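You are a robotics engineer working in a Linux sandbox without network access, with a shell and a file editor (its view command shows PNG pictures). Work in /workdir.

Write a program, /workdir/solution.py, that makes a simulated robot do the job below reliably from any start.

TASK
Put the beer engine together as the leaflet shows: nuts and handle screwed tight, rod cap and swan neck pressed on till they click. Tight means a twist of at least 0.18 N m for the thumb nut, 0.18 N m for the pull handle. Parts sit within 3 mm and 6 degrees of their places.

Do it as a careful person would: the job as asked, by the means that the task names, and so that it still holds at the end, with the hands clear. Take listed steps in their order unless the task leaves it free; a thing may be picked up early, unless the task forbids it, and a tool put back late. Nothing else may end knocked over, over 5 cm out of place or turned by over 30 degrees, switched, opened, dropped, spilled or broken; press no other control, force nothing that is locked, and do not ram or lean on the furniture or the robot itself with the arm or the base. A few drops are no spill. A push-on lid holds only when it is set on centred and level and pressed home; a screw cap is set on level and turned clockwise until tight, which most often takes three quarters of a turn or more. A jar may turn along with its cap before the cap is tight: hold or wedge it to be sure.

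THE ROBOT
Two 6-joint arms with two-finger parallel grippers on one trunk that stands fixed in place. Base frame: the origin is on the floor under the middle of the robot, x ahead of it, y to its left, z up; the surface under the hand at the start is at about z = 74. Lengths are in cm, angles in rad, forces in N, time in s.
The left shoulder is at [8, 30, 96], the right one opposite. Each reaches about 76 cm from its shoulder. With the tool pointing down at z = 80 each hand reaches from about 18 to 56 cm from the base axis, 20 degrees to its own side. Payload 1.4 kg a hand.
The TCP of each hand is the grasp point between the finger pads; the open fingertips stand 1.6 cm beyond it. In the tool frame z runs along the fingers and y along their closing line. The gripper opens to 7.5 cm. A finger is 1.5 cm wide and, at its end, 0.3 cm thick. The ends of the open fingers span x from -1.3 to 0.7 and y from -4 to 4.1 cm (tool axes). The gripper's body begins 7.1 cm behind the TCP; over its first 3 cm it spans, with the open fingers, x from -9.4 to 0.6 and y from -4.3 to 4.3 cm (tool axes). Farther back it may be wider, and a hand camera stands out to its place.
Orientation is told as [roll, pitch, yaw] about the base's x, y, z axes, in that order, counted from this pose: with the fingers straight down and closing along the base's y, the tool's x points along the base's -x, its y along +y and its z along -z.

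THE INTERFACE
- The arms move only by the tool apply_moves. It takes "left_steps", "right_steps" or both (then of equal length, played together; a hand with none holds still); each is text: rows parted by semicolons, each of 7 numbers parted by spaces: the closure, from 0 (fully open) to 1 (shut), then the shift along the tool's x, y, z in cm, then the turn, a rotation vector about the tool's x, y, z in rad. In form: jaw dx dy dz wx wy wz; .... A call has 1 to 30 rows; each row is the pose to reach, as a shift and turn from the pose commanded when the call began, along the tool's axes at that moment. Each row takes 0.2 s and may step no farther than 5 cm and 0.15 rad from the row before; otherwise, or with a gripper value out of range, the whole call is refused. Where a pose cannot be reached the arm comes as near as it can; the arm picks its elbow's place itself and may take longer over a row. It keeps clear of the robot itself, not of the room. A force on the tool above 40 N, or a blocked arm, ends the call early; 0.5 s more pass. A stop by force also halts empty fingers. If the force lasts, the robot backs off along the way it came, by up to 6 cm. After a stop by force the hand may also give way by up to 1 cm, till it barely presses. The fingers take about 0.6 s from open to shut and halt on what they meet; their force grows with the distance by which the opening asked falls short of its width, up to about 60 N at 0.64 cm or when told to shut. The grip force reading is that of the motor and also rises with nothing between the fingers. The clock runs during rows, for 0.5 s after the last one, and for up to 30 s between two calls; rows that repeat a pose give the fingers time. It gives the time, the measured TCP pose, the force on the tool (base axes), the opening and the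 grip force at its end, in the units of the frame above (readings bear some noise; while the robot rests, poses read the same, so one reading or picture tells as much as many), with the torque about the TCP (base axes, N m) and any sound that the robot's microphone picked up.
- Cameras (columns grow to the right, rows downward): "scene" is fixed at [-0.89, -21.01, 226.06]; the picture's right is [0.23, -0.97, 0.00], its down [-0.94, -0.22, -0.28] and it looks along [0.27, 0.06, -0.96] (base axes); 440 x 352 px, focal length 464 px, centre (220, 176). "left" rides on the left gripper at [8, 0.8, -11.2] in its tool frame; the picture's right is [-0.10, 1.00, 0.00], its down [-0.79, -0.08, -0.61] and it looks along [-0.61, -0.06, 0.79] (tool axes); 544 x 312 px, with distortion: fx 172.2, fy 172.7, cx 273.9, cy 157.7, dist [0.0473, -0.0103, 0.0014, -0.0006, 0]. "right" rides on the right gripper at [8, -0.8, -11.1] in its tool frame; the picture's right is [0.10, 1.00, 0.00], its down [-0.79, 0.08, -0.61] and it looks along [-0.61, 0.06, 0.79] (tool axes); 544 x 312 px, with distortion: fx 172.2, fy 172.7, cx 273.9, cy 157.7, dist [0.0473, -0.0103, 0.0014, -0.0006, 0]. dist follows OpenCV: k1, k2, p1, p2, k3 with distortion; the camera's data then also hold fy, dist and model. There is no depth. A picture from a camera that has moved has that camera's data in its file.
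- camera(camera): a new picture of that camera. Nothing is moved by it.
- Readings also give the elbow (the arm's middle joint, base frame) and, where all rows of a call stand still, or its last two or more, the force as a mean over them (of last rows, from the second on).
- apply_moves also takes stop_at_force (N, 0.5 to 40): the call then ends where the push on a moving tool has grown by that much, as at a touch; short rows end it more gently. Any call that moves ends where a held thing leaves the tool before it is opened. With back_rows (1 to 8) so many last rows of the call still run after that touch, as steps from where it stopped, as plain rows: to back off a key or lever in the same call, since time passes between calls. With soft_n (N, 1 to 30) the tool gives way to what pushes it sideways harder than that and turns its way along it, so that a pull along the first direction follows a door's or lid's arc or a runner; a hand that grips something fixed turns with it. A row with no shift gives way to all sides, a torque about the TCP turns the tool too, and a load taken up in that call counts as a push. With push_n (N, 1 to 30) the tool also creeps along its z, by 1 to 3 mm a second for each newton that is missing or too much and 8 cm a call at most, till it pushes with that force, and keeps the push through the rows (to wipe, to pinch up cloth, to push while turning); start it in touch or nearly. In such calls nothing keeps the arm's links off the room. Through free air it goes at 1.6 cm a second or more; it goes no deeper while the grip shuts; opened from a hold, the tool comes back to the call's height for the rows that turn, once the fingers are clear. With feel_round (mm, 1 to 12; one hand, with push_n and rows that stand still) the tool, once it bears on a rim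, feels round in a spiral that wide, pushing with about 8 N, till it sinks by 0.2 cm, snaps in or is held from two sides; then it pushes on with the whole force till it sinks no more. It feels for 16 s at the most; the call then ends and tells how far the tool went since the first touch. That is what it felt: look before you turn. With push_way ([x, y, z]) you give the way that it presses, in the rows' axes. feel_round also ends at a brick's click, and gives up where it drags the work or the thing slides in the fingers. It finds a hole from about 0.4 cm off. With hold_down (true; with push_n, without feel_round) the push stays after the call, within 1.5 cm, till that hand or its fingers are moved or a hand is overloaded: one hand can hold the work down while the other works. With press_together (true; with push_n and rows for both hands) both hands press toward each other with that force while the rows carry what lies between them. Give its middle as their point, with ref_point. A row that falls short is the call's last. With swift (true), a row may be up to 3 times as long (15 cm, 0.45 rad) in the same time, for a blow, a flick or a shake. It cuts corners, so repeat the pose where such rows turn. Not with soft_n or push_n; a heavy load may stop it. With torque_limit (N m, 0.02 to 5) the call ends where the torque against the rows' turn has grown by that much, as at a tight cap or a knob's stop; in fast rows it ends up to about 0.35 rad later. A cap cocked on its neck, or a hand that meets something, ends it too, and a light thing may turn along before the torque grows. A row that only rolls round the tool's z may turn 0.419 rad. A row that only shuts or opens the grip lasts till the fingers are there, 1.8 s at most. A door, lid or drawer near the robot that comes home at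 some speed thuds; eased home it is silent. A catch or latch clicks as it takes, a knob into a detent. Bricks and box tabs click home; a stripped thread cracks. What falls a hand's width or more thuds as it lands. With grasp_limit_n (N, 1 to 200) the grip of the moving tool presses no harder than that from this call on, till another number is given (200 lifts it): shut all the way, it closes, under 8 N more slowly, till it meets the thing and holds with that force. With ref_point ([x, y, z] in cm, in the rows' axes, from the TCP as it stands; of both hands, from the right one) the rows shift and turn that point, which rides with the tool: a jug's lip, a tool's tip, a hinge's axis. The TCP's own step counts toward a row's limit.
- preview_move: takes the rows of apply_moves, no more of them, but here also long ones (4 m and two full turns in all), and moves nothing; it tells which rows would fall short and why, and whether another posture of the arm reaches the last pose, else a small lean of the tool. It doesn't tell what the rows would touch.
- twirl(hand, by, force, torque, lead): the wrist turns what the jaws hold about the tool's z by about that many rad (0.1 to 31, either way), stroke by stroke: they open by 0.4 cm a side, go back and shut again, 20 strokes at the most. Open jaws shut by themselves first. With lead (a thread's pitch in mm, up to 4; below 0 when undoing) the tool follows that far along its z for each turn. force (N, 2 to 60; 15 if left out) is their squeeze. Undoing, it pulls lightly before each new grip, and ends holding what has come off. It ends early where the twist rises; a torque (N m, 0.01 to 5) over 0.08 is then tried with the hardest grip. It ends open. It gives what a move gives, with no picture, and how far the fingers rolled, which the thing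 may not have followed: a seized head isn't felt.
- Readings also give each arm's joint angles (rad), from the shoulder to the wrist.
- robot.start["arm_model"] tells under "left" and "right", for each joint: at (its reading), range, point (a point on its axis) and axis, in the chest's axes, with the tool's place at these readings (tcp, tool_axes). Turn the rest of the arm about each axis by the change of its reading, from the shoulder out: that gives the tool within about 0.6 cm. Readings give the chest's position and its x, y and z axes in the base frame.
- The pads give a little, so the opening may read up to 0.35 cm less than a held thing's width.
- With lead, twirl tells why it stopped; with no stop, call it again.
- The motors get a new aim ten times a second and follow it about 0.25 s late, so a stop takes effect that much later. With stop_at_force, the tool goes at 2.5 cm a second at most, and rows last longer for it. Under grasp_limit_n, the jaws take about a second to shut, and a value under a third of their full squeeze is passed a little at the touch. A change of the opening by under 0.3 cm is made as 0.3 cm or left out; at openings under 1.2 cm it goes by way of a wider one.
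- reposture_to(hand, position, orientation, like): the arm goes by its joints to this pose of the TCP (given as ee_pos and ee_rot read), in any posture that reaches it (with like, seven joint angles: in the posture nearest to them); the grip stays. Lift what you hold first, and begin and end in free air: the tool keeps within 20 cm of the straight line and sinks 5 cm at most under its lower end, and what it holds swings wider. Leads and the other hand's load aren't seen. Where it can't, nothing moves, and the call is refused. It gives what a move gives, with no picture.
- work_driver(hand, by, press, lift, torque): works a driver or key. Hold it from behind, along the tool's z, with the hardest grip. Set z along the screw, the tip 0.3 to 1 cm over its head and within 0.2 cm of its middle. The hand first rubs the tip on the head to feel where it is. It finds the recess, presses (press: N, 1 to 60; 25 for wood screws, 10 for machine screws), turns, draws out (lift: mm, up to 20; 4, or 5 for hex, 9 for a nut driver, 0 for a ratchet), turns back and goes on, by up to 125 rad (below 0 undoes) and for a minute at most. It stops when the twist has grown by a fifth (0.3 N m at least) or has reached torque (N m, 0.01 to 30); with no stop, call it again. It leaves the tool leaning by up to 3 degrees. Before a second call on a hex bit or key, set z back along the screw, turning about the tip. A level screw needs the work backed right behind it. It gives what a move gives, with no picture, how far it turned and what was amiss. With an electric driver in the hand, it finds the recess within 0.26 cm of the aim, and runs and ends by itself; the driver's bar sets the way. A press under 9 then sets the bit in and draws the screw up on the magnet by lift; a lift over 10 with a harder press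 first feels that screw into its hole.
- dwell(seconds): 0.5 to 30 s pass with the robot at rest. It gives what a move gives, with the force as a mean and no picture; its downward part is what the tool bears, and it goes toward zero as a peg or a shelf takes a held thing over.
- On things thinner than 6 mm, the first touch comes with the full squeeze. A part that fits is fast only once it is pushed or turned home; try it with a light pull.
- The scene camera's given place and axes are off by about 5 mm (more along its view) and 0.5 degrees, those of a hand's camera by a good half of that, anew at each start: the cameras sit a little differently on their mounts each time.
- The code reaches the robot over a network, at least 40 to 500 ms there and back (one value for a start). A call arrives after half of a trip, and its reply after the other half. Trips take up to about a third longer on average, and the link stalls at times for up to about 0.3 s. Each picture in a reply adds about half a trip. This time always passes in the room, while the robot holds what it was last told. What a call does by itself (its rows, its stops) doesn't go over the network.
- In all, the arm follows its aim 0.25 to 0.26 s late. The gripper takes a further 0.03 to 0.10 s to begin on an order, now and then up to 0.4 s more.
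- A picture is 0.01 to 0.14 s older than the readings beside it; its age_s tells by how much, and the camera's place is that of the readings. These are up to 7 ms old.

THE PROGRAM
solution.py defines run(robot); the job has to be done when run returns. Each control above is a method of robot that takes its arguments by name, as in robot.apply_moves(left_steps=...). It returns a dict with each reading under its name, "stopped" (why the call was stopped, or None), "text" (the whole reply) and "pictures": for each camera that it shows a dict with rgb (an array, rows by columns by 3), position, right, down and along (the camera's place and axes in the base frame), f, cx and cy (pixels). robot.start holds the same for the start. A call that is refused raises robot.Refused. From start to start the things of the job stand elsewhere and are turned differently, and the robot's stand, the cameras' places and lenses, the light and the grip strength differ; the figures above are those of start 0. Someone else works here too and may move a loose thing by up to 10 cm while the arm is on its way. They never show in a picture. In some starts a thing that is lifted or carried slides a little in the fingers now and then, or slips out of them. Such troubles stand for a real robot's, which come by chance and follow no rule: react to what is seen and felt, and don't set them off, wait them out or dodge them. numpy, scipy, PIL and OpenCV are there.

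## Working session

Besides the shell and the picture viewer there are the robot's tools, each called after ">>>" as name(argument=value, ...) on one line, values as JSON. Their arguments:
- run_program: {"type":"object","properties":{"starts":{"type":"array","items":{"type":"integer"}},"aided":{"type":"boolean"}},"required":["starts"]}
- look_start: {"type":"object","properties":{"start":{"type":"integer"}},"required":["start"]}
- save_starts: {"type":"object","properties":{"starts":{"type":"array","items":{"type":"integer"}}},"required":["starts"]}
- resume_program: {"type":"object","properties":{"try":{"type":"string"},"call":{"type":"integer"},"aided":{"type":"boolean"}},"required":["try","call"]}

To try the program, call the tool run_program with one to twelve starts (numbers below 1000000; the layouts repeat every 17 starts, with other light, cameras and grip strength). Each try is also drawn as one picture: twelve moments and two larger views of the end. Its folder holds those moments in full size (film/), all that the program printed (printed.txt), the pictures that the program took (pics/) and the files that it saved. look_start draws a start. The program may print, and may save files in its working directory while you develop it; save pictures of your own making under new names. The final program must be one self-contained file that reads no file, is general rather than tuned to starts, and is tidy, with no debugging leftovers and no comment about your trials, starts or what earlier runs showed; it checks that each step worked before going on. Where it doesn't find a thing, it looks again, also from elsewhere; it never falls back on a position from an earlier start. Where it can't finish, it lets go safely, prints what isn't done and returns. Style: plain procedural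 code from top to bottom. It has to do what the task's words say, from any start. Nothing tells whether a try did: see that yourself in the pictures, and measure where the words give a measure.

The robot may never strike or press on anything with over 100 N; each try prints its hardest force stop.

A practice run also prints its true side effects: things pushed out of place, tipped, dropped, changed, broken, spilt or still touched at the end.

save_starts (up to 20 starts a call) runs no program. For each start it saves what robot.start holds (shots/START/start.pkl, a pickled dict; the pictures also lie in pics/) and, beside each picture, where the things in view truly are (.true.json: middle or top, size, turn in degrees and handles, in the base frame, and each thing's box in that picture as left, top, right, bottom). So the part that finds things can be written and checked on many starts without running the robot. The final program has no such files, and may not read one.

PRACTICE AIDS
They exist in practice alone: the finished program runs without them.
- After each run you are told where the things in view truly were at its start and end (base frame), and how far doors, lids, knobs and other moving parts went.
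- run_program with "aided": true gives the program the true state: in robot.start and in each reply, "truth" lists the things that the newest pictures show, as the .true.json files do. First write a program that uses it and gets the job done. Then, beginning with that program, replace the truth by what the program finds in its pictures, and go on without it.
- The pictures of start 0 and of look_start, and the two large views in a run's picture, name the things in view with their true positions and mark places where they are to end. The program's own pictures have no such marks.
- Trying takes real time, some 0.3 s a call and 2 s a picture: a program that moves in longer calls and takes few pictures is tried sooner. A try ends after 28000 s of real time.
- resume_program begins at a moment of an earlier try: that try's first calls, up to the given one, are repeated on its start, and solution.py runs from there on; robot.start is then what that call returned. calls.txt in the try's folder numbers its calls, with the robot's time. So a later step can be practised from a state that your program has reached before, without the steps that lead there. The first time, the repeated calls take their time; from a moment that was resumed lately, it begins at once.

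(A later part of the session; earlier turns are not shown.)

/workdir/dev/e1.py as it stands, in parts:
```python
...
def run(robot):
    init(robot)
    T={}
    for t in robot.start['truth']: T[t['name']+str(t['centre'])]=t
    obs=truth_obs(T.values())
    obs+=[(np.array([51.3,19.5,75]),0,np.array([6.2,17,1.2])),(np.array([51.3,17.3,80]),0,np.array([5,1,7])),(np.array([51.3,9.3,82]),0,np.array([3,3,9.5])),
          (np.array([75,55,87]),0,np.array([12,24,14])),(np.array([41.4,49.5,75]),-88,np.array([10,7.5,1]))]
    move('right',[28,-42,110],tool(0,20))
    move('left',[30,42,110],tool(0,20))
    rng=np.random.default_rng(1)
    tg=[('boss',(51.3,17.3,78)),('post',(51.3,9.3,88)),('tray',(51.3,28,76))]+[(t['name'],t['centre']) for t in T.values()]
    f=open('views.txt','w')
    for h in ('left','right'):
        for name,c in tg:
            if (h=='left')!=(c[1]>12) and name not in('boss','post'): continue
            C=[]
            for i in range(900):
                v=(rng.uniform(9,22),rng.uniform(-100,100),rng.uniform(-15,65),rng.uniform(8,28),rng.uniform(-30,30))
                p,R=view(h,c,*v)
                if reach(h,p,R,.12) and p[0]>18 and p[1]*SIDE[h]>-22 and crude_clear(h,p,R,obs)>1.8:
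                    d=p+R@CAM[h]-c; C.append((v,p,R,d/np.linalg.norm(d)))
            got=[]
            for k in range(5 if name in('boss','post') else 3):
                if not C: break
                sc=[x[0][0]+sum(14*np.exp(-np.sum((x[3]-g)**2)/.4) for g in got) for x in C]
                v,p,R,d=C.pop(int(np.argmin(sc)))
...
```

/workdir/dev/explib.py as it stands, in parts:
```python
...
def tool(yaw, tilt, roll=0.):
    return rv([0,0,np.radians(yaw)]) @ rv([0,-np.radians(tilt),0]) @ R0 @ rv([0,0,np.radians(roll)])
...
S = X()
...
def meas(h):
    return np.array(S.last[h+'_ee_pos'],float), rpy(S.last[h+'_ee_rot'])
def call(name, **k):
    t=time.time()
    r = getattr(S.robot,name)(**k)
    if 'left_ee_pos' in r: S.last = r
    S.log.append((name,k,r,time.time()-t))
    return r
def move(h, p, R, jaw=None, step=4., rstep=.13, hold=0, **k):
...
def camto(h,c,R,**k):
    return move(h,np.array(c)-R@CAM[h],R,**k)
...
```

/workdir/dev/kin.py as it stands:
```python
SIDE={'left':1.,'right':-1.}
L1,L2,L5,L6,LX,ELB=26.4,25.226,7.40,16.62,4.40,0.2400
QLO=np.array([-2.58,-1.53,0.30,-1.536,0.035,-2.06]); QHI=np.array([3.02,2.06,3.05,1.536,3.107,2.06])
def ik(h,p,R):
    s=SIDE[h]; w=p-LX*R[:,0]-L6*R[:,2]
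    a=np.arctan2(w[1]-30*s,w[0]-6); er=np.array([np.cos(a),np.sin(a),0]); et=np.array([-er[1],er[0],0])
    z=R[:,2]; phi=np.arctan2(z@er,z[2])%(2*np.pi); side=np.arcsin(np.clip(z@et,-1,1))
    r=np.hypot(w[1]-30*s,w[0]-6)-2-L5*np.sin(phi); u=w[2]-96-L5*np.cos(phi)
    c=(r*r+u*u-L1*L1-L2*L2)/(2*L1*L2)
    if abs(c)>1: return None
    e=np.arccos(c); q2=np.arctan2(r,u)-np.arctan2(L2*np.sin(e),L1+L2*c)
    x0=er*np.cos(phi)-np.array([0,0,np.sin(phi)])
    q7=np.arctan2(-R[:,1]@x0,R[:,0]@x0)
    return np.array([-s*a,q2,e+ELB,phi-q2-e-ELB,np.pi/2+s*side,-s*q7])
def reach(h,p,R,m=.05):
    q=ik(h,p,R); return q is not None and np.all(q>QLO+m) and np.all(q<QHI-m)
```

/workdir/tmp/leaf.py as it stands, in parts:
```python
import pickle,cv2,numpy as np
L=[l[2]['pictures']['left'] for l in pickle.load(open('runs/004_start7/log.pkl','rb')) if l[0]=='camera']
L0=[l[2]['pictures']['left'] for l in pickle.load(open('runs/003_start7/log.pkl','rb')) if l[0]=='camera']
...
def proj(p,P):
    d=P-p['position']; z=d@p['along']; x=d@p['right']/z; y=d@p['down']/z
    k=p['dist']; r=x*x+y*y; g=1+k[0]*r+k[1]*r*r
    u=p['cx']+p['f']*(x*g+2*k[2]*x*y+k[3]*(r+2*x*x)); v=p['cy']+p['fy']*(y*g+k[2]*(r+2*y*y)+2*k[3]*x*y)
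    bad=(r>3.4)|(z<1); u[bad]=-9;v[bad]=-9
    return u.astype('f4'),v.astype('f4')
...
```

```bash
cd /workdir; cat > dev/ld.py <<'E'
import pickle,cv2,numpy as np
np.set_printoptions(precision=2,suppress=True,linewidth=170)
def load(run):
    L=pickle.load(open(run+'/log.pkl','rb')); out=[]; last=None
    for l in L:
        r=l[2]
        if 'left_ee_pos' in r: last=r
        if l[0]=='camera':
            h=l[1]['camera']; p=dict(r['pictures'][h]); p.update(h=h,tag=r.get('tag'),truth=r.get('truth'),read=last); out.append(p)
    return L,out
def axes(p): return np.stack([p['right'],p['down'],p['along']],1)
def projp(p,P,pos=None,R=None):
    d=(np.array(P,float)-(p['position'] if pos is None else pos))@(axes(p) if R is None else R); z=d[...,2]; x=d[...,0]/z; y=d[...,1]/z
    k=p.get('dist',np.zeros(5)); r=x*x+y*y; g=1+k[0]*r+k[1]*r*r
    return np.stack([p['cx']+p['f']*(x*g+2*k[2]*x*y+k[3]*(r+2*x*x)),p['cy']+p.get('fy',p['f'])*(y*g+k[2]*(r+2*y*y)+2*k[3]*x*y)],-1)
def aimed(p,c,half,n=300,gamma=.75):
    "virtual upright camera aimed at c, showing +-half cm"
    d=np.array(c,float)-p['position']; D=np.linalg.norm(d); d/=D
    r=np.cross(d,[0,0,1]); r/=np.linalg.norm(r); dn=np.cross(d,r)
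    g=np.linspace(-half,half,n); P=np.array(c)+g[None,:,None]*r+g[:,None,None]*dn
    uv=projp(p,P).astype('f4'); im=cv2.remap(p['rgb'][:,:,::-1],uv[...,0],uv[...,1],cv2.INTER_LANCZOS4)
    return (255*(im/255.)**gamma).astype('u1')
def mosaic(ims,cols,out='tmp/a.png'):
    h=max(i.shape[0] for i in ims);w=max(i.shape[1] for i in ims)
    ims=[cv2.copyMakeBorder(i,0,h-i.shape[0],0,w-i.shape[1],0) for i in ims]
    while len(ims)%cols: ims.append(np.zeros_like(ims[0]))
    cv2.imwrite(out,np.vstack([np.hstack(ims[i:i+cols]) for i in range(0,len(ims),cols)]))
def label(im,s):
    im=np.ascontiguousarray(im); cv2.putText(im,str(s),(3,13),0,0.45,(0,255,0),1); return im
E
cat > tmp/t.py <<'E'
exec(open('dev/ld.py').read())
L,P=load('runs/006_start2')
prev=None
for i,l in enumerate(L):
    r=l[2]
    if r['stopped']: print(i,r['right_ee_pos'],r['right_ee_rot'],r['right_force'],L[i-1][2].get('tag'))
    for t in r.get('truth',[]):
        if t['name']=='swan neck' and t['centre']!=prev: prev=t['centre']; print(i,prev,r.get('tag'),L[i-1][2].get('left_ee_pos'),L[i-1][2].get('left_ee_rot'))
ims=[]
for i,p in enumerate(P):
    if p['tag'] and p['tag'][0] not in('boss','post','tray','peg board','parts block'):
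        n=p['tag'][0]; half={'pull handle':11,'swan neck':10,'piston':8,'rocker arm':7,'cylinder head':7,'drip catcher':7,'pump clip':6,'pump cylinder':6,'sealing ring':5,'pivot pin':5}.get(n,3.5)
        ims.append(label(aimed(p,p['tag'][1],half,200),f'{i} {n}'))
mosaic(ims,9)
E
python3 tmp/t.py
```

```text
0 [45.5, 46.6, 82.6] None None None
73 [47.0, 45.7, 82.8] None None None
75 [47.4, 45.6, 82.6] None None None
76 [50.0, 49.8, 82.6] None [39.29, 41.81, 92.71] [0.141, -0.131, -0.171]
87 [50.8, 49.8, 82.6] None None None
88 [46.2, 48.8, 82.5] None [46.07, 49.62, 92.46] [0.556, -0.852, 1.19]
128 [47.44, -6.73, 81.15] [-1.185, -1.173, 0.789] [-0.9, 0.6, 1.8] ('pivot pin', [45.1, -12.1, 76.8])
```

View /workdir/tmp/a.png

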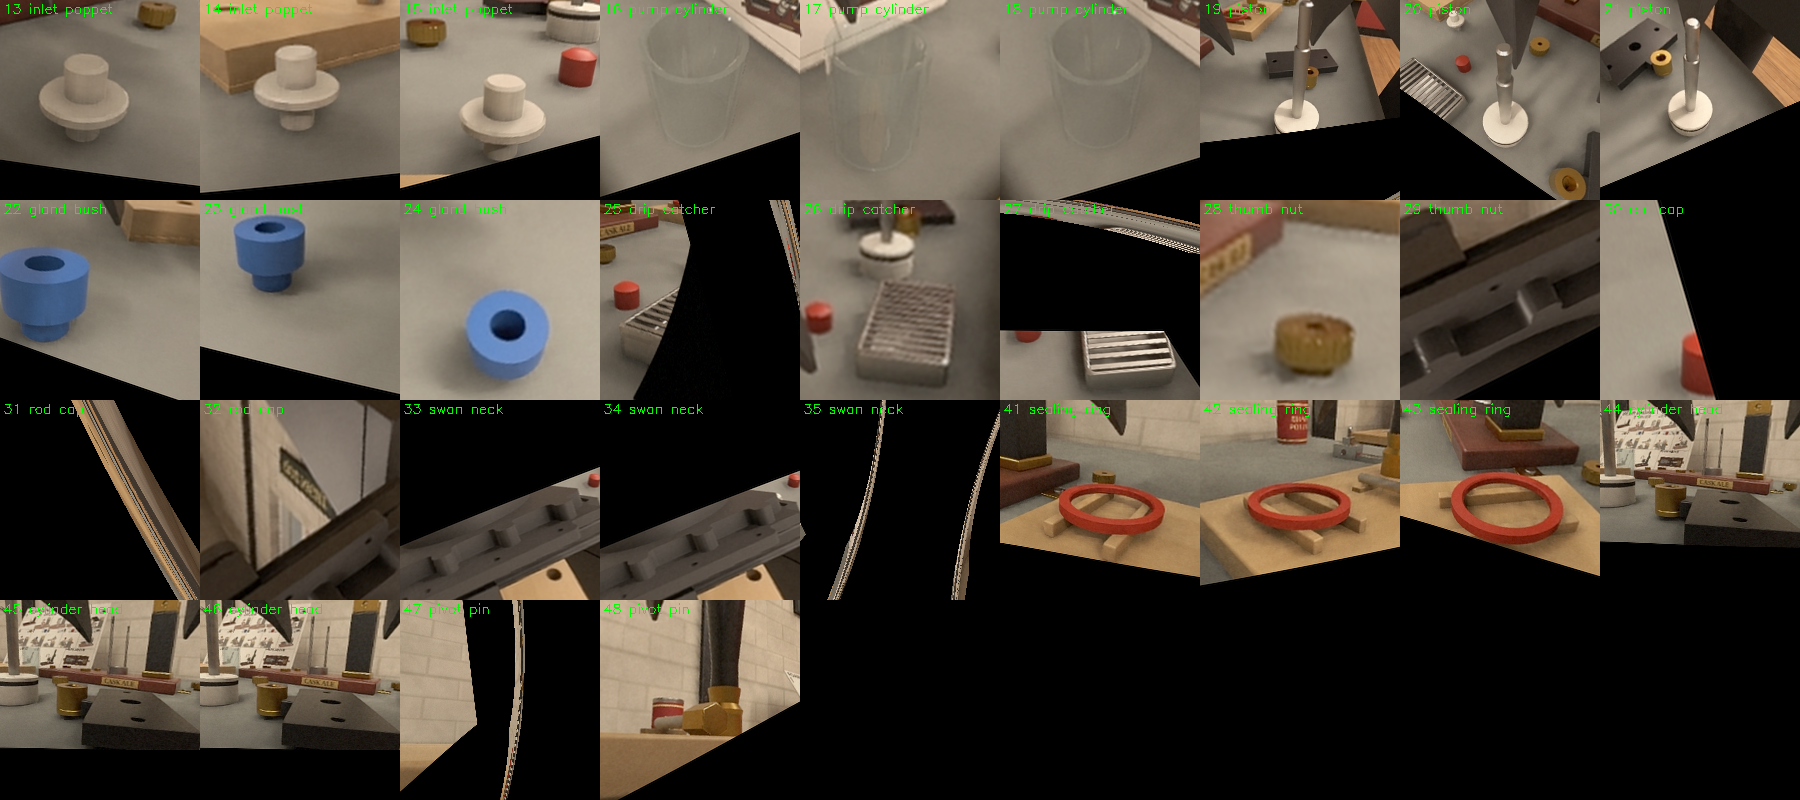

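```bash
cd /workdir; cat > tmp/t.py <<'E'
exec(open('dev/ld.py').read())
L,P=load('runs/006_start2')
for i,l in enumerate(L):
    r=l[2]
    if l[0]=='apply_moves':
        x=[s for s in r['text'].split('\n') if not any(s.startswith(k+':') for k in r if k not in('stopped',))]
        h=list(l[1])[0][:-6]
        if x: print(i,x,r[h+'_ee_pos'],r[h+'_joint angles'])
E
python3 tmp/t.py | cut -c1-420
```

```text
(no output)
```

```bash
cd /workdir; cat > tmp/t.py <<'E'
exec(open('dev/ld.py').read())
L,P=load('runs/006_start2')
for i,l in enumerate(L):
    r=l[2]
    if l[0]=='apply_moves':
        x=[s for s in r['text'].split('\n') if ('reach' in s or 'stop' in s or 'sound' in s or 'heard' in s)]
        h=list(l[1])[0][:-6]
        if x: print(i,x,r[h+'_ee_pos'],r[h+'_joint angles'])
print(set(k for l in L for k in l[2]))
E
python3 tmp/t.py | cut -c1-520 | head -12
```

```text
65 ["left hand out of reach, approached as far as the arm can: row 9 (row 9: the arm would meet the robot's body; short by 1.7 cm and 0.105 rad)"] [26.67, 45.82, 79.09] [-0.675, 0.031, 0.0, 2.707, -0.082, 1.388, -0.611]
68 ['left hand out of reach, approached as far as the arm can: row 8 (row 8: joint 6 at its end (1 is at the shoulder); short by 0.4 cm and 0.07 rad)'] [20.34, 46.36, 87.43] [-0.831, 0.206, 0.0, 2.068, 1.292, 1.365, -2.046]
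87 ['left hand out of reach, approached as far as the arm can: row 4 (row 4: joint 4 at its end (1 is at the shoulder); short by 0.4 cm and 0.017 rad)'] [46.07, 49.62, 92.46] [-0.201, 0.876, 0.0, 0.956, 1.473, 2.538, 1.335]
90 ['left hand out of reach, approached as far as the arm can: row 1 (row 1: joint 4 at its end (1 is at the shoulder); short by 2.0 cm and 0.122 rad)'] [42.92, 67.44, 87.52] [-0.545, 1.206, 0.0, 0.569, 1.45, 2.159, -1.733]
91 ['left hand out of reach, approached as far as the arm can: row 1 (row 1: joint 4 at its end (1 is at the shoulder); short by 2.9 cm and 0.052 rad)'] [43.07, 67.86, 87.74] [-0.55, 1.216, 0.0, 0.543, 1.45, 2.166, -1.737]
97 ['left hand out of reach, approached as far as the arm can: row 2 (row 2: joint 4 at its end (1 is at the shoulder); short by 3.0 cm and 0.105 rad)'] [35.06, 43.45, 112.81] [-0.063, 0.127, 0.0, 1.255, 1.522, 2.147, -0.764]
121 ["right hand out of reach, approached as far as the arm can: row 1 (row 1: the arm would meet the robot's body; short by 0.3 cm and 0.07 rad)"] [31.29, 6.88, 80.66] [1.215, 0.593, 0.0, 2.204, -0.508, 2.412, 0.557]
123 ["right hand out of reach, approached as far as the arm can: row 1 (row 1: the arm would meet the robot's body; short by 0.4 cm and 0.122 rad)"] [31.29, 6.87, 80.64] [1.215, 0.595, 0.0, 2.204, -0.508, 2.412, 0.557]
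125 ["right hand out of reach, approached as far as the arm can: row 1 (row 1: the arm would meet the robot's body; short by 1.2 cm and 0.122 rad)"] [31.29, 6.87, 80.64] [1.215, 0.595, 0.0, 2.204, -0.508, 2.412, 0.557]
128 ['stops so far: 1, the hardest at 41 N', 'stopped in row 11 (right hand): the force on the tool passed its limit at 41 N (the readings are from after the stop); the commanded pose is now the measured one'] [47.44, -6.73, 81.15] [0.846, 0.885, 0.0, 1.972, -0.824, 2.808, 0.068]
{'right_torque', 'left_ee_pos', "right joints allow a turn about the tool's z of", 'left_force', 'left_ee_rot', 'stopped', 'taken', 'right_ee_pos', 'right_joint angles', 'left_elbow', 'right_elbow', 'chest axes', 'right_finger_force', 'truth', 'left_torque', 'left_joint angles', 'left_width', 'tag', 'right_width', 't', 'right_ee_rot', 'pictures', 'text', 'chest position', 'right_force', "left joints allow a turn about the tool's z of", 'left hand out of reach, approached as far as the arm can', 'stopped in row 11 (
```

```bash
cd /workdir; python3 - <<'E'
s=open('dev/explib.py').read()
s=s.replace("if r['stopped']:\n        print('STOP',r['stopped']); S.cmd[h]=meas(h)","if r['stopped'] or 'out of reach' in r['text']:\n        print('STOP',r['stopped'] or [x for x in r['text'].split('\\n') if 'out of reach' in x][0][50:]); S.cmd[h]=meas(h)")
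open('dev/explib.py','w').write(s)
s=open('dev/e1.py').read()
s=s.replace("(np.array([75,55,87])","(np.array([0,0,80]),0,np.array([17,60,9])),(np.array([75,55,87])")
s=s.replace("tg=[('boss',(51.3,17.3,78)),('post',(51.3,9.3,88)),('tray',(51.3,28,76))]+[(t['name'],t['centre']) for t in T.values()]",
"""tg=[(t['name'],t['centre']) for t in T.values() if t['name'] in ('swan neck','thumb nut','rod cap','drip catcher','cylinder head','rocker arm','pivot pin','pump clip','pull handle')]
    tg+=[('neck top',(45.5,46.6,88)),('neck foot',(45.5,43.5,77)),('handle top',(48.2,-18.2,91)),('handle foot',(48.2,-18.2,78))]
    for h,o in (('left','right'),('right','left')):
        sg=SIDE[h]
        for oy,ot,orl,jaw in ((-60,70,0,0),(0,0,0,0),(0,0,0,1),(0,0,90,0),(0,0,-90,0),(0,60,0,0),(-70,80,90,0),(-70,80,-90,1)):
            Ro=tool(oy*-sg,ot,orl); po=np.array([40,-14*sg,108.])
            move(o,po,Ro,jaw=jaw,hold=2)
            if oy==-60: camto(h,(34,17*sg,112),tool(-65*sg,60),hold=1)
            call('camera',camera=h); S.log[-1][2]['tag']=('hand',po-Ro[:,2]*8)
        move(o,[28,42*SIDE[o],110],tool(0,20),jaw=0);move(h,[28,42*SIDE[h],110],tool(0,20))""")
s=s.replace("rng.uniform(9,22)","rng.uniform(10,22)+(8 if name in('swan neck','pull handle') else 0)").replace("rng.uniform(8,28)","rng.uniform(8,22)")
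open('dev/e1.py','w').write(s)
E
cat dev/explib.py dev/kin.py dev/crude.py dev/e1.py > solution.py
```

```text
(no output)
```

>>> run_program(starts=[2], aided=true)

```text
start 2: the program ran to its end; ended at 269 s after 139 calls; force stops 0; side effects: none; picture: runs/007_start2/film.png
truly, at the start (base frame, cm): inlet poppet middle [35.3, 35.7, 75.3], turned -104.0 degrees; sealing ring middle [46.5, -4.2, 77.0], turned -91.0 degrees; pump cylinder middle [57.1, 50.0, 77.7], turned 124.0 degrees; piston middle [28.1, 18.6, 80.0], turned -89.0 degrees; cylinder head middle [28.9, 8.2, 75.3], turned -66.0 degrees; gland bush middle [24.4, 63.4, 75.1], turned 73.0 degrees; rocker arm middle [59.0, -29.2, 76.6], turned 9.0 degrees; pivot pin middle [45.1, -12.1, 76.8], turned -91.0 degrees; drip catcher middle [24.1, 28.5, 75.0], turned -86.0 degrees; pump clip middle [39.8, -29.3, 78.2], turned -47.0 degrees; thumb nut middle [57.7, 1.7, 74.8], turned -66.0 degrees; thumb nut middle [39.7, 22.7, 74.8], turned 19.0 degrees; rod cap middle [30.6, 28.7, 74.9], turned -167.0 degrees; swan neck middle [45.5, 46.6, 82.6], turned -88.0 degrees; pull handle middle [48.2, -18.2, 85.5], turned -91.0 degrees; peg board middle [46.4, -10.7, 75.7], turned -91.0 degrees
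truly, at the end (base frame, cm): inlet poppet middle [35.3, 35.7, 75.3], turned -104.0 degrees; sealing ring middle [46.5, -4.2, 77.0], turned -91.0 degrees; pump cylinder middle [57.1, 50.0, 77.7], turned 124.0 degrees; piston middle [28.1, 18.6, 80.0], turned -89.0 degrees; cylinder head middle [28.9, 8.2, 75.3], turned -66.0 degrees; gland bush middle [24.4, 63.4, 75.1], turned 73.0 degrees; rocker arm middle [59.0, -29.2, 76.6], turned 9.0 degrees; pivot pin middle [45.1, -12.1, 76.8], turned -91.0 degrees; drip catcher middle [24.1, 28.5, 75.0], turned -86.0 degrees; pump clip middle [39.8, -29.3, 78.2], turned -47.0 degrees; thumb nut middle [57.7, 1.7, 74.8], turned -66.0 degrees; thumb nut middle [39.7, 22.7, 74.8], turned 19.0 degrees; rod cap middle [32.4, 23.7, 74.9], turned -168.0 degrees; swan neck middle [45.5, 46.6, 82.6], turned -88.0 degrees; pull handle middle [48.2, -18.2, 85.5], turned -91.0 degrees; parts block middle [41.4, 49.5, 75.0], turned -88.0 degrees
STOP arm can: row 11 (row 11: joint 4 at its end (1 is at the shoulder); short by 0.1 cm and 0.122 rad)
STOP arm can: row 1 (row 1: joint 4 at its end (1 is at the shoulder); short by 0.1 cm and 0.122 rad)
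STOP arm can: row 2 (row 2: joint 4 at its end (1 is at the shoulder); short by 0.2 cm and 0.07 rad)
STOP arm can: row 1 (row 1: joint 4 at its end (1 is at the shoulder); short by 0.2 cm and 0.07 rad)
STOP rm can: row 11 (row 11: joint 4 at its end (1 is at the shoulder); short by 0.1 cm and 0.122 rad)
STOP rm can: row 1 (row 1: joint 4 at its end (1 is at the shoulder); short by 0.2 cm and 0.122 rad)
STOP rm can: row 1 (row 1: joint 4 at its end (1 is at the shoulder); short by 0.2 cm and 0.07 rad)
STOP rm can: row 2 (row 2: joint 4 at its end (1 is at the shoulder); short by 0.2 cm and 0.07 rad)
STOP rm can: row 7 (row 7: joint 4 at its end (1 is at the shoulder); short by 2.7 cm and 0.122 rad)
```

```bash
cd /workdir; cat > tmp/t.py <<'E'
exec(open('dev/ld.py').read())
L,P=load('runs/007_start2')
prev=None
for i,l in enumerate(L):
    r=l[2]
    for t in r.get('truth',[]):
        if t['name']=='rod cap' and t['centre']!=prev: prev=t['centre']; print(i,prev,r.get('t'),r.get('left_ee_pos'))
ims=[]
for i,p in enumerate(P):
    if p['tag'] and p['tag'][0] not in('hand',):
        n=p['tag'][0]; half={'pull handle':11,'swan neck':10,'piston':8,'rocker arm':7,'cylinder head':7,'drip catcher':7,'pump clip':6,'pivot pin':5,'neck top':6,'handle top':6}.get(n,3.5)
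        ims.append(label(aimed(p,p['tag'][1],half,250),f'{i} {n}'))
mosaic(ims,7)
mosaic([label(aimed(p,p['tag'][1],14,400,.5),i) for i,p in enumerate(P) if p['tag'] and p['tag'][0]=='hand'][:8],4,'tmp/b.png')
E
python3 tmp/t.py
```

```text
0 [30.6, 28.7, 74.9] 2.0 [22.94, 49.51, 103.05]
46 [32.4, 23.7, 74.9] 90.8 [28.17, 35.41, 80.47]
```

View /workdir/tmp/a.png

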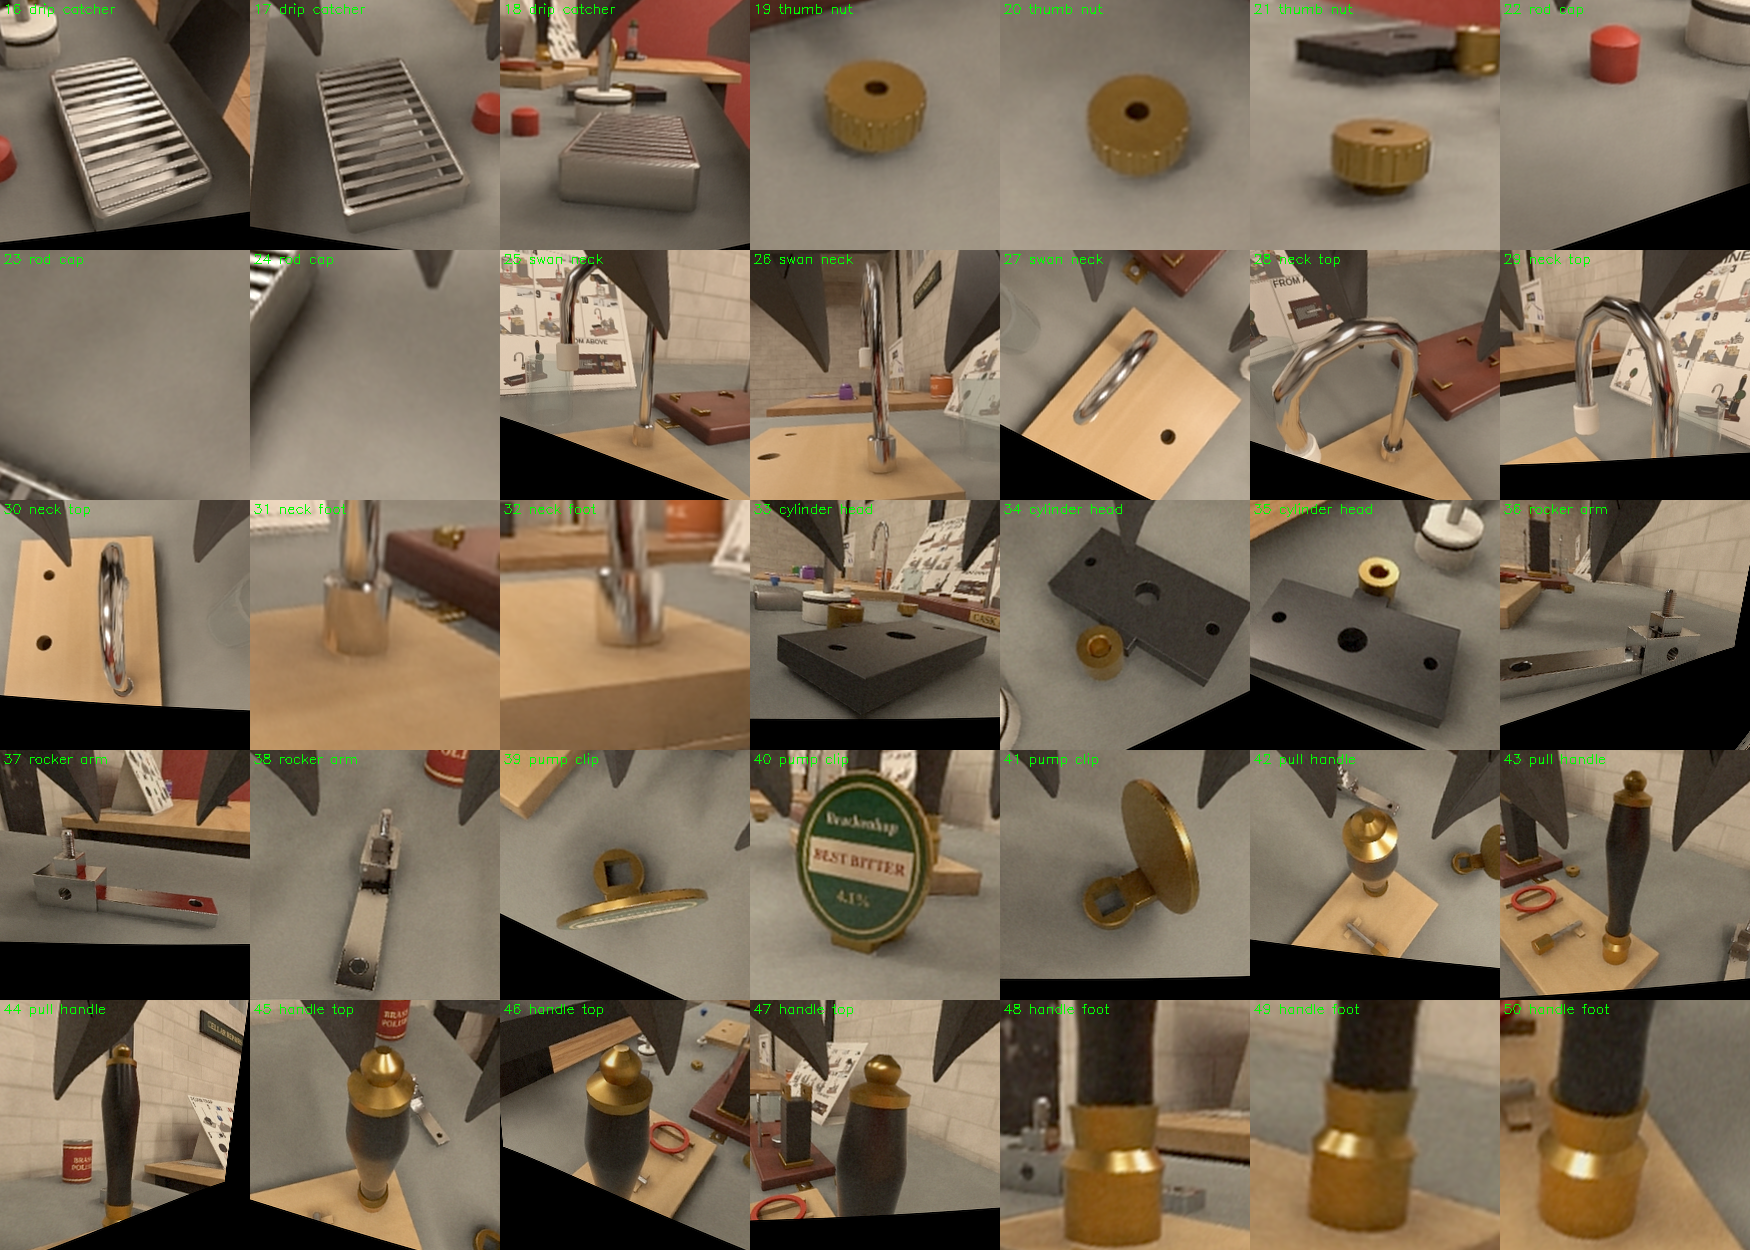

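View /workdir/tmp/b.png

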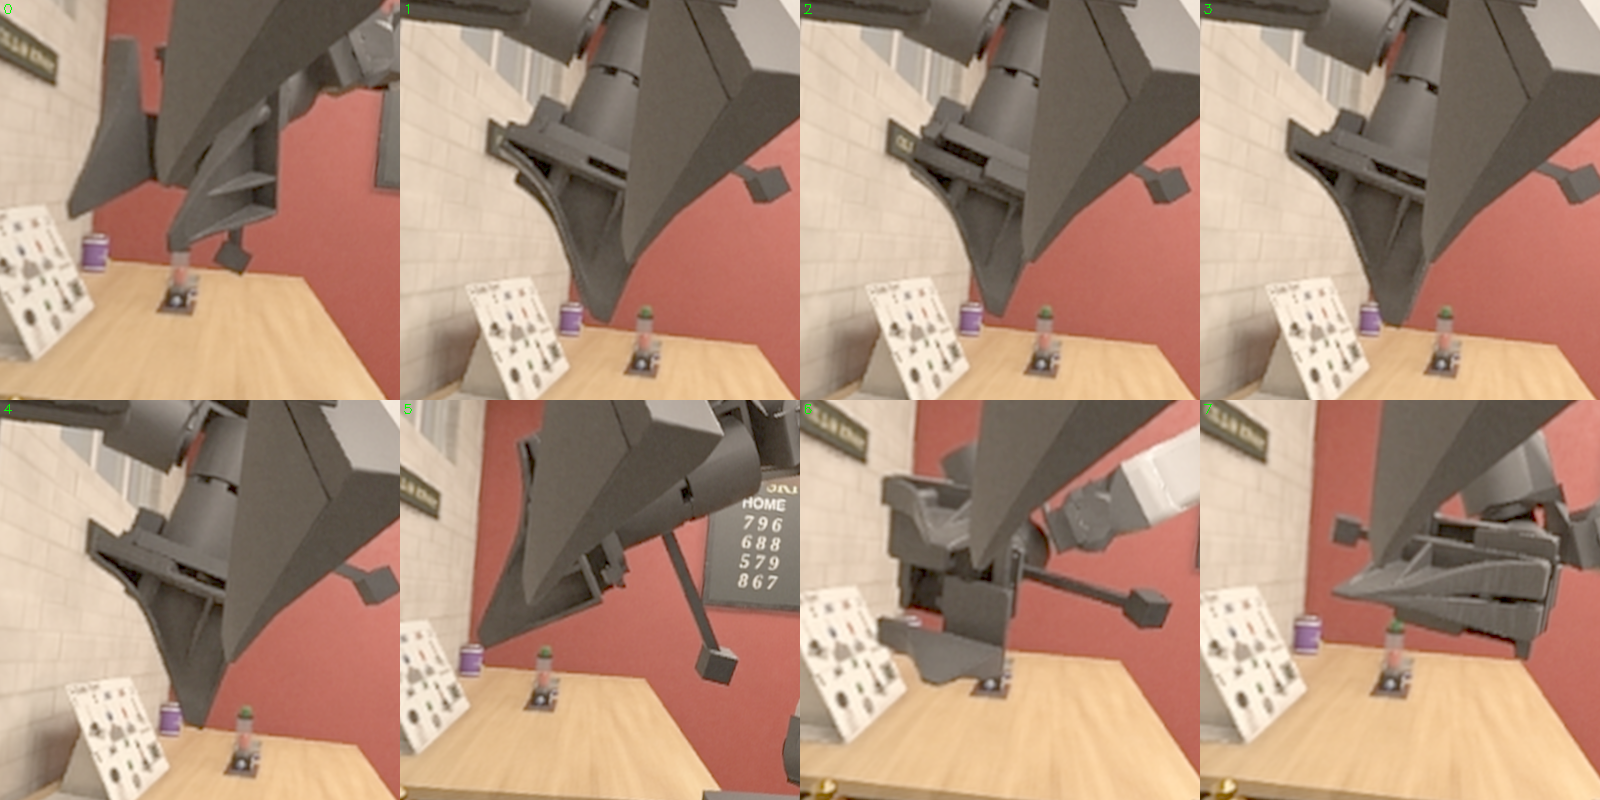

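```bash
cd /workdir; mkdir -p src; cat > src/00_head.py <<'E'
"""Assembles the beer engine of the leaflet with two arms and their hand cameras.

Lengths are in cm, poses are 4 x 4 matrices, and "the engine frame" has its origin on the
table under the boss, x toward the post and y away from the name plate.
"""
from types import SimpleNamespace

import cv2
import numpy as np
from scipy.spatial.transform import Rotation

TABLE = 74.0
DEG = np.pi / 180
EX, EY, EZ = np.eye(3)


# ---------------------------------------------------------------- poses

def turn(vector):
    """Rotation matrices of one or many rotation vectors."""
    return Rotation.from_rotvec(vector).as_matrix()


def pose(place=(0, 0, 0), axes=np.eye(3)):
    """One or many poses from places and rotation matrices."""
    place, axes = np.asarray(place, float), np.asarray(axes, float)
    out = np.zeros(np.broadcast_shapes(place.shape[:-1], axes.shape[:-2]) + (4, 4))
    out[..., :3, :3], out[..., :3, 3], out[..., 3, 3] = axes, place, 1
    return out


def shift(x=0.0, y=0.0, z=0.0):
    return pose((x, y, z))


def spin(axis, angle):
    """One or many poses that only turn about an axis through the origin."""
    return pose(axes=turn(np.multiply.outer(angle, axis)))


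def inverse(T):
    axes = np.swapaxes(T[..., :3, :3], -1, -2)
    return pose(-(axes @ T[..., :3, 3:])[..., 0], axes)


def carry(T, points):
    """Points (n x 3) taken through one or many poses."""
    return np.asarray(points) @ np.swapaxes(T[..., :3, :3], -1, -2) + T[..., None, :3, 3]


def twist(step):
    """The pose of a shift and a rotation vector, given as six numbers."""
    step = np.asarray(step, float)
    return pose(step[..., :3], turn(step[..., 3:]))


def untwist(T):
    return np.concatenate([T[..., :3, 3], Rotation.from_matrix(T[..., :3, :3]).as_rotvec()], -1)


def between(A, B, share):
    """Poses on the straight way from A to B."""
    return A @ twist(np.multiply.outer(share, untwist(inverse(A) @ B)))


def unit(v):
    return v / (np.linalg.norm(v, axis=-1, keepdims=True) + 1e-12)


def length(v):
    return np.linalg.norm(v, axis=-1)


def upright_to(direction):
    """The shortest rotation that takes z to the direction."""
    axis = np.cross(EZ, unit(direction))
    angle = np.arctan2(length(axis), unit(direction)[2])
    return turn(angle * (unit(axis) if length(axis) > 1e-9 else EX))


def heading(T):
    return np.arctan2(T[1, 0], T[0, 0])


def wrap(angle):
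    return (angle + np.pi) % (2 * np.pi) - np.pi
E
cat > src/10_shapes.py <<'E'


# ---------------------------------------------------------------- solids

def box(x0, x1, y0, y1, z0, z1, colour, at=np.eye(4)):
    low, high = np.array([x0, y0, z0], float), np.array([x1, y1, z1], float)
    return [SimpleNamespace(round=False, T=at @ pose((low + high) / 2), size=abs(high - low) / 2, bore=0,
                            colour=colour, rims=(1, 1))]


def disc(radius, z0, z1, colour, at=np.eye(4), bore=0, top=None, rims=(1, 1)):
    """A cylinder, tube or cone along the z of the frame; rims tells which ends show an edge."""
    return [SimpleNamespace(round=True, T=at @ shift(z=(z0 + z1) / 2), bore=bore, colour=colour, rims=rims,
                            size=np.array([radius, radius if top is None else top, (z1 - z0) / 2]))]


def lathe(profile, colour):
    """A smooth body of revolution through (radius, z) pairs."""
    return [solid for (r0, z0), (r1, z1) in zip(profile, profile[1:])
            for solid in disc(r0, z0, z1, colour, top=r1, rims=(0, 0))]


def pipe(points, radius, colour):
    points = np.array(points, float)
    return [solid for a, b in zip(points, points[1:])
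            for solid in disc(radius, 0, length(b - a), colour, pose(a, upright_to(b - a)), rims=(0, 0))]


def circle(radius, at, stretch=1.0):
    """The edge of a hole or of an oval, as places and tangents."""
    a = stations(2 * np.pi * radius, 12) * 2 * np.pi
    places = radius * np.stack([np.cos(a), stretch * np.sin(a), 0 * a], 1)
    tangents = unit(np.stack([-np.sin(a), stretch * np.cos(a), 0 * a], 1))
    return np.hstack([carry(at, places), tangents @ at[:3, :3].T])


def line(a, b):
    a, b = np.array(a, float), np.array(b, float)
    places = a + np.outer(stations(length(b - a), 1), b - a)
    return np.hstack([places, np.tile(unit(b - a), (len(places), 1))])


def stations(span, least):
    """Evenly spread shares of a span, a few millimetres apart."""
    n = max(least, int(round(span / (0.2 + span / 70))))
    return (np.arange(n) + 0.5) / n


def solid_edges(s):
    if s.round:
        return [circle(r, s.T @ shift(z=side * s.size[2]))
                for side, outer, shown in zip((-1, 1), s.size, s.rims) if shown for r in (outer, s.bore) if r]
    corners = np.array([(x, y, z) for x in (-1, 1) for y in (-1, 1) for z in (-1, 1)])
    world = carry(s.T, corners * s.size)
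    return [line(world[i], world[j]) for i in range(8) for j in range(i) if i ^ j in (1, 2, 4)]


def solid_flanks(s):
    """Stations along the axis of a round solid: place, axis, radius and taper."""
    share = stations(2 * s.size[2], 1)
    places = carry(s.T, np.outer(2 * share - 1, EZ) * s.size[2])
    radii = s.size[0] + share * (s.size[1] - s.size[0])
    taper = (s.size[1] - s.size[0]) / (2 * s.size[2])
    return np.column_stack([places, np.tile(s.T[:3, 2], (len(share), 1)), radii, 0 * share + taper])


def shape(solids, marks=(), unseen=()):
    """A body made of solids. Marks are further edges; unseen solids fill space but show no edge."""
    edges = [e for s in solids for e in solid_edges(s)] + list(marks)
    flanks = [solid_flanks(s) for s in solids if s.round]
    every = list(solids) + list(unseen)
    return SimpleNamespace(
        edges=np.vstack(edges + [np.zeros((0, 6))]), flanks=np.vstack(flanks + [np.zeros((0, 8))]),
        T=np.array([s.T for s in every]), size=np.array([s.size for s in every]),
        bore=np.array([s.bore for s in every], float), round=np.array([s.round for s in every]),
        colour=np.array([s.colour for s in every]))


def gather(placed):
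    """The solids of several (shape, pose) pairs as one body without edges."""
    body = {k: np.concatenate([getattr(s, k) for s, _ in placed]) for k in ("size", "bore", "round", "colour")}
    return SimpleNamespace(T=np.concatenate([T @ s.T for s, T in placed]), **body)


def subset(body, keep):
    return SimpleNamespace(**{k: getattr(body, k)[keep] for k in ("T", "size", "bore", "round", "colour")})


def distances(body, points):
    """Signed distance of each point (n x 3) from each solid, as solids x n."""
    q = np.abs((points.astype("f4") - body.T[:, None, :3, 3].astype("f4")) @ body.T[:, :3, :3].astype("f4"))
    size, is_round = body.size.astype("f4")[:, None], body.round[:, None]
    radial = np.hypot(q[..., 0], q[..., 1])
    bore = np.where(body.bore > 0, body.bore, -99).astype("f4")[:, None]
    a = np.where(is_round, radial - size[..., :2].max(-1), q[..., 0] - size[..., 0])
    b = np.where(is_round, bore - radial, q[..., 1] - size[..., 1])
    c = q[..., 2] - size[..., 2]
    outside = np.sqrt(np.maximum(a, 0) ** 2 + np.maximum(b, 0) ** 2 + np.maximum(c, 0) ** 2)
    return outside + np.minimum(np.maximum(np.maximum(a, b), c), 0)


def first_hits(body, eye, targets, swell=0.0):
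    """For each solid, the share of the way from the eye at which each sight line enters it."""
    axes = body.T[:, :3, :3]
    o = ((eye - body.T[:, None, :3, 3]) @ axes).astype("f4")
    d = ((targets - eye) @ axes).astype("f4") + np.float32(1e-7)
    size, is_round = np.maximum(body.size + swell, 1e-3).astype("f4")[:, None], body.round[:, None]
    middle, half = -o / d, size / np.abs(d)
    near, far = middle - half, middle + half
    a = d[..., 0] ** 2 + d[..., 1] ** 2
    closest = -(o[..., 0] * d[..., 0] + o[..., 1] * d[..., 1]) / a
    miss = (o[..., 0] * d[..., 1] - o[..., 1] * d[..., 0]) ** 2 / a
    outer = np.sqrt(np.maximum(size[..., :2].min(-1) ** 2 - miss, 0) / a)
    inner = np.sqrt(np.maximum(np.maximum(body.bore - swell, 0)[:, None] ** 2 * (body.bore > 0)[:, None] - miss, 0) / a)
    enter = np.maximum(np.where(is_round, closest - outer, np.maximum(near[..., 0], near[..., 1])), near[..., 2])
    leave = np.minimum(np.where(is_round, closest + outer, np.minimum(far[..., 0], far[..., 1])), far[..., 2])
    enter = np.where(np.abs(enter - closest) < inner, closest + inner, enter)
    return np.where((enter < leave) & (enter > 0), enter, np.inf)


def outline(body, eye):
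    """Edge and silhouette points of a shape with their tangents, for an eye in the shape's frame."""
    centre, axis, radius, taper = np.split(body.flanks, [3, 6, 7], 1)
    view = eye - centre
    along = np.sum(view * axis, 1, keepdims=True)
    across = view - along * axis
    cos = np.clip((radius + taper * along) / (length(across)[:, None] + 1e-9), -1, 1)
    rows = [body.edges]
    for side in (-1, 1):
        out = cos * unit(across) + side * np.sqrt(1 - cos ** 2) * np.cross(axis, unit(across))
        rows.append(np.hstack([centre + radius * out, unit(axis + taper * out)]))
    real = np.concatenate([np.ones(len(body.edges), bool), np.tile(np.abs(cos[:, 0]) < 0.97, 2)])
    rows = np.vstack(rows)
    return rows[:, :3], rows[:, 3:], real
E
cat > src/30_vision.py <<'E'


# ---------------------------------------------------------------- pictures

def prepare(picture):
    """A picture with its lens, its told pose and its colour gradients."""
    rgb = cv2.GaussianBlur(picture["rgb"].astype("f4"), (0, 0), 0.7)
    tone = 16 * np.sqrt(rgb + 8)
    gx = cv2.Scharr(tone, -1, 1, 0, scale=1 / 32)
    gy = cv2.Scharr(tone, -1, 0, 1, scale=1 / 32)
    xx, xy, yy = (gx * gx).sum(2), (gx * gy).sum(2), (gy * gy).sum(2)
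    grain = float(np.percentile(xx + yy, 35))
    slant = np.dstack([xx - yy, 2 * xy]) / (xx + yy + 8 * grain + 3)[..., None]
    axes = Rotation.from_matrix(np.stack([picture[k] for k in ("right", "down", "along")], 1)).as_matrix()
    return SimpleNamespace(
        rgb=rgb, gx=gx, gy=gy, grain=grain, slant=slant, size=np.array(rgb.shape[1::-1]),
        T=pose(picture["position"], axes), focal=np.array([picture["f"], picture.get("fy", picture["f"])]),
        centre=np.array([picture["cx"], picture["cy"]]) - 0.5, dist=np.array(picture.get("dist", np.zeros(5))))


def lens(view, local):
    """Pixels of points given in the camera's frame; points out of sight land far outside."""
    z = np.maximum(local[..., 2], 1e-3)
    x, y = local[..., 0] / z, local[..., 1] / z
    r = x * x + y * y
    k1, k2, p1, p2, k3 = view.dist
    gain = 1 + r * (k1 + r * (k2 + r * k3))
    bent = np.stack([x * gain + 2 * p1 * x * y + p2 * (r + 2 * x * x),
                     y * gain + p1 * (r + 2 * y * y) + 2 * p2 * x * y], -1)
    return np.where((r < 3.6)[..., None], bent * view.focal + view.centre, -999)


def project(view, points):
    return lens(view, (points - view.T[:3, 3]) @ view.T[:3, :3])


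def inside(view, pixels, border=2):
    return np.all((pixels >= border) & (pixels <= view.size - 1 - border), -1)


def sample(image, pixels):
    """Image values at pixels given as rows x columns x 2."""
    return cv2.remap(image, pixels.astype("f4"), None, cv2.INTER_LINEAR)


def seen_edges(view, body, T, cover=None):
    """The edge points of a shape that this view shows: index, place, pixel and normal in the picture."""
    eye = view.T[:3, 3]
    points, tangents, real = outline(body, carry(inverse(T), [eye])[0])
    points, tangents = carry(T, points), tangents @ T[:3, :3].T
    pixels = project(view, points)
    run = project(view, points + 0.02 * tangents) - pixels
    depth = length(points - eye)
    keep = np.flatnonzero(real & inside(view, pixels, 3) & (length(run) * depth > 0.006 * view.focal[0]))
    if len(keep):
        hits = first_hits(gather([(body, T)]), eye, points[keep], -0.02).min(0)
        if cover is not None:
            hits = np.minimum(hits, first_hits(cover, eye, points[keep], 0.1).min(0) + 0.25 / depth[keep])
        keep = keep[hits > 1 - 0.03 / depth[keep]]
    return keep, points[keep], pixels[keep], unit(run[keep]) @ np.array([[0, 1], [-1, 0]])


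def find_edges(view, pixels, normals, reach):
    """Looks along each normal for the picture's edge; gives its offset in pixels and a weight."""
    offsets = np.arange(-np.ceil(2 * reach) - 1, np.ceil(2 * reach) + 2) / 2
    tangents = normals @ np.array([[0, 1], [-1, 0]])
    spots = pixels[:, None] + offsets[:, None] * normals[:, None]
    gx, gy = (sum(sample(g, spots + s * tangents[:, None]) for s in (-1, 0, 1)) / 3 for g in (view.gx, view.gy))
    across = np.sum((gx * normals[:, :1, None] + gy * normals[:, 1:, None]) ** 2, 2)
    along = np.sum((gx * tangents[:, :1, None] + gy * tangents[:, 1:, None]) ** 2, 2)
    power = np.sqrt(across)
    left, middle, right = power[:, :-2], power[:, 1:-1], power[:, 2:]
    clear = (np.maximum(across - 3 * along, 0) / (across + 5 * view.grain + 3))[:, 1:-1]
    merit = clear * ((middle >= left) & (middle > right)) * middle ** 0.3 * np.exp(-(offsets[1:-1] / reach) ** 2)
    pick = np.arange(len(pixels)), merit.argmax(1)
    curve = np.minimum(left - 2 * middle + right, -1e-6)[pick]
    found = offsets[1:-1][pick[1]] + np.clip(0.25 * (left - right)[pick] / curve, -0.25, 0.25)
    return found, clear[pick] * (merit[pick] > 0)
E
cat > dev/cal.py <<'E'
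# geometry / camera calibration helpers (dev only)
import pickle
for f in ('src/00_head.py','src/10_shapes.py','src/30_vision.py'): exec(open(f).read())
exec(open('dev/ld.py').read())
from scipy.optimize import least_squares
def rpy(r): return Rotation.from_euler('xyz', r).as_matrix() @ np.diag([-1.,1,-1])
def mkview(p):
    v=prepare(p); v.p=p; v.h=p['h']; v.told=v.T.copy()
    if p['h']!='scene' and p.get('read'):
        r=p['read']; v.tool=pose(r[v.h+'_ee_pos'],rpy(r[v.h+'_ee_rot'])); v.q=np.delete(r[v.h+'_joint angles'],2); v.width=r[v.h+'_width']
    return v
def overlay(v,items,c=None,half=None,n=400,gamma=.7,cover=None):
    if c is None:
        im=(255*(v.p['rgb'][:,:,::-1]/255.)**gamma).astype('u1'); im=cv2.resize(im,None,fx=n,fy=n,interpolation=cv2.INTER_CUBIC)
        to=lambda P:(project(v,P)+.5)*n-.5
    else:
        c=np.array(c,float); eye=v.T[:3,3]; d=unit(c-eye); D=length(c-eye); r=unit(np.cross(d,EZ)); dn=np.cross(d,r)
        g=np.linspace(-half,half,n); uv=project(v,c+g[None,:,None]*r+g[:,None,None]*dn)
        im=cv2.remap(v.p['rgb'][:,:,::-1],uv.astype('f4'),None,cv2.INTER_LANCZOS4); im=(255*(im/255.)**gamma).astype('u1')
        def to(P):
            q=P-eye; return (np.stack([q@r,q@dn],1)*D/(q@d)[:,None]+half)/(2*half)*(n-1)
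    im=np.ascontiguousarray(im)
    for b,T in items:
        k,P,px,nm=seen_edges(v,b,T,cover)
        for u in to(P):
            if np.abs(u).max()<9999: cv2.circle(im,tuple((u*16).astype(int)),9,(0,255,0),-1,cv2.LINE_AA,4)
    if c is None and v.h!='scene': im=im[::-1,::-1]
    return im
E
cat > tmp/t.py <<'E'
exec(open('dev/cal.py').read())
L,P=load('runs/006_start2'); V=[mkview(p) for p in P]
def base():
    S=box(-17.5,12.5,-6,6,0,2,0)+disc(2.25,2,3.2,0,bore=.6)+box(6,10,-2,2,2,13.2,0)+box(5.7,10.3,-2.3,2.3,2,2.6,0)
    for s in(-1,1): S+=disc(.3,2,12,0,shift(y=4.3*s))+box(6,10,s*1.3,s*1.9,13.2,16,0)
    return shape(S)
T=pose((51.3,17.3,74))@spin(EZ,-90*DEG); B=base()
mosaic([label(overlay(V[i],[(B,T)],n=1.5),i) for i in (0,2,5,7,36,38)],2)
E
python3 tmp/t.py
```

```text
(no output)
```

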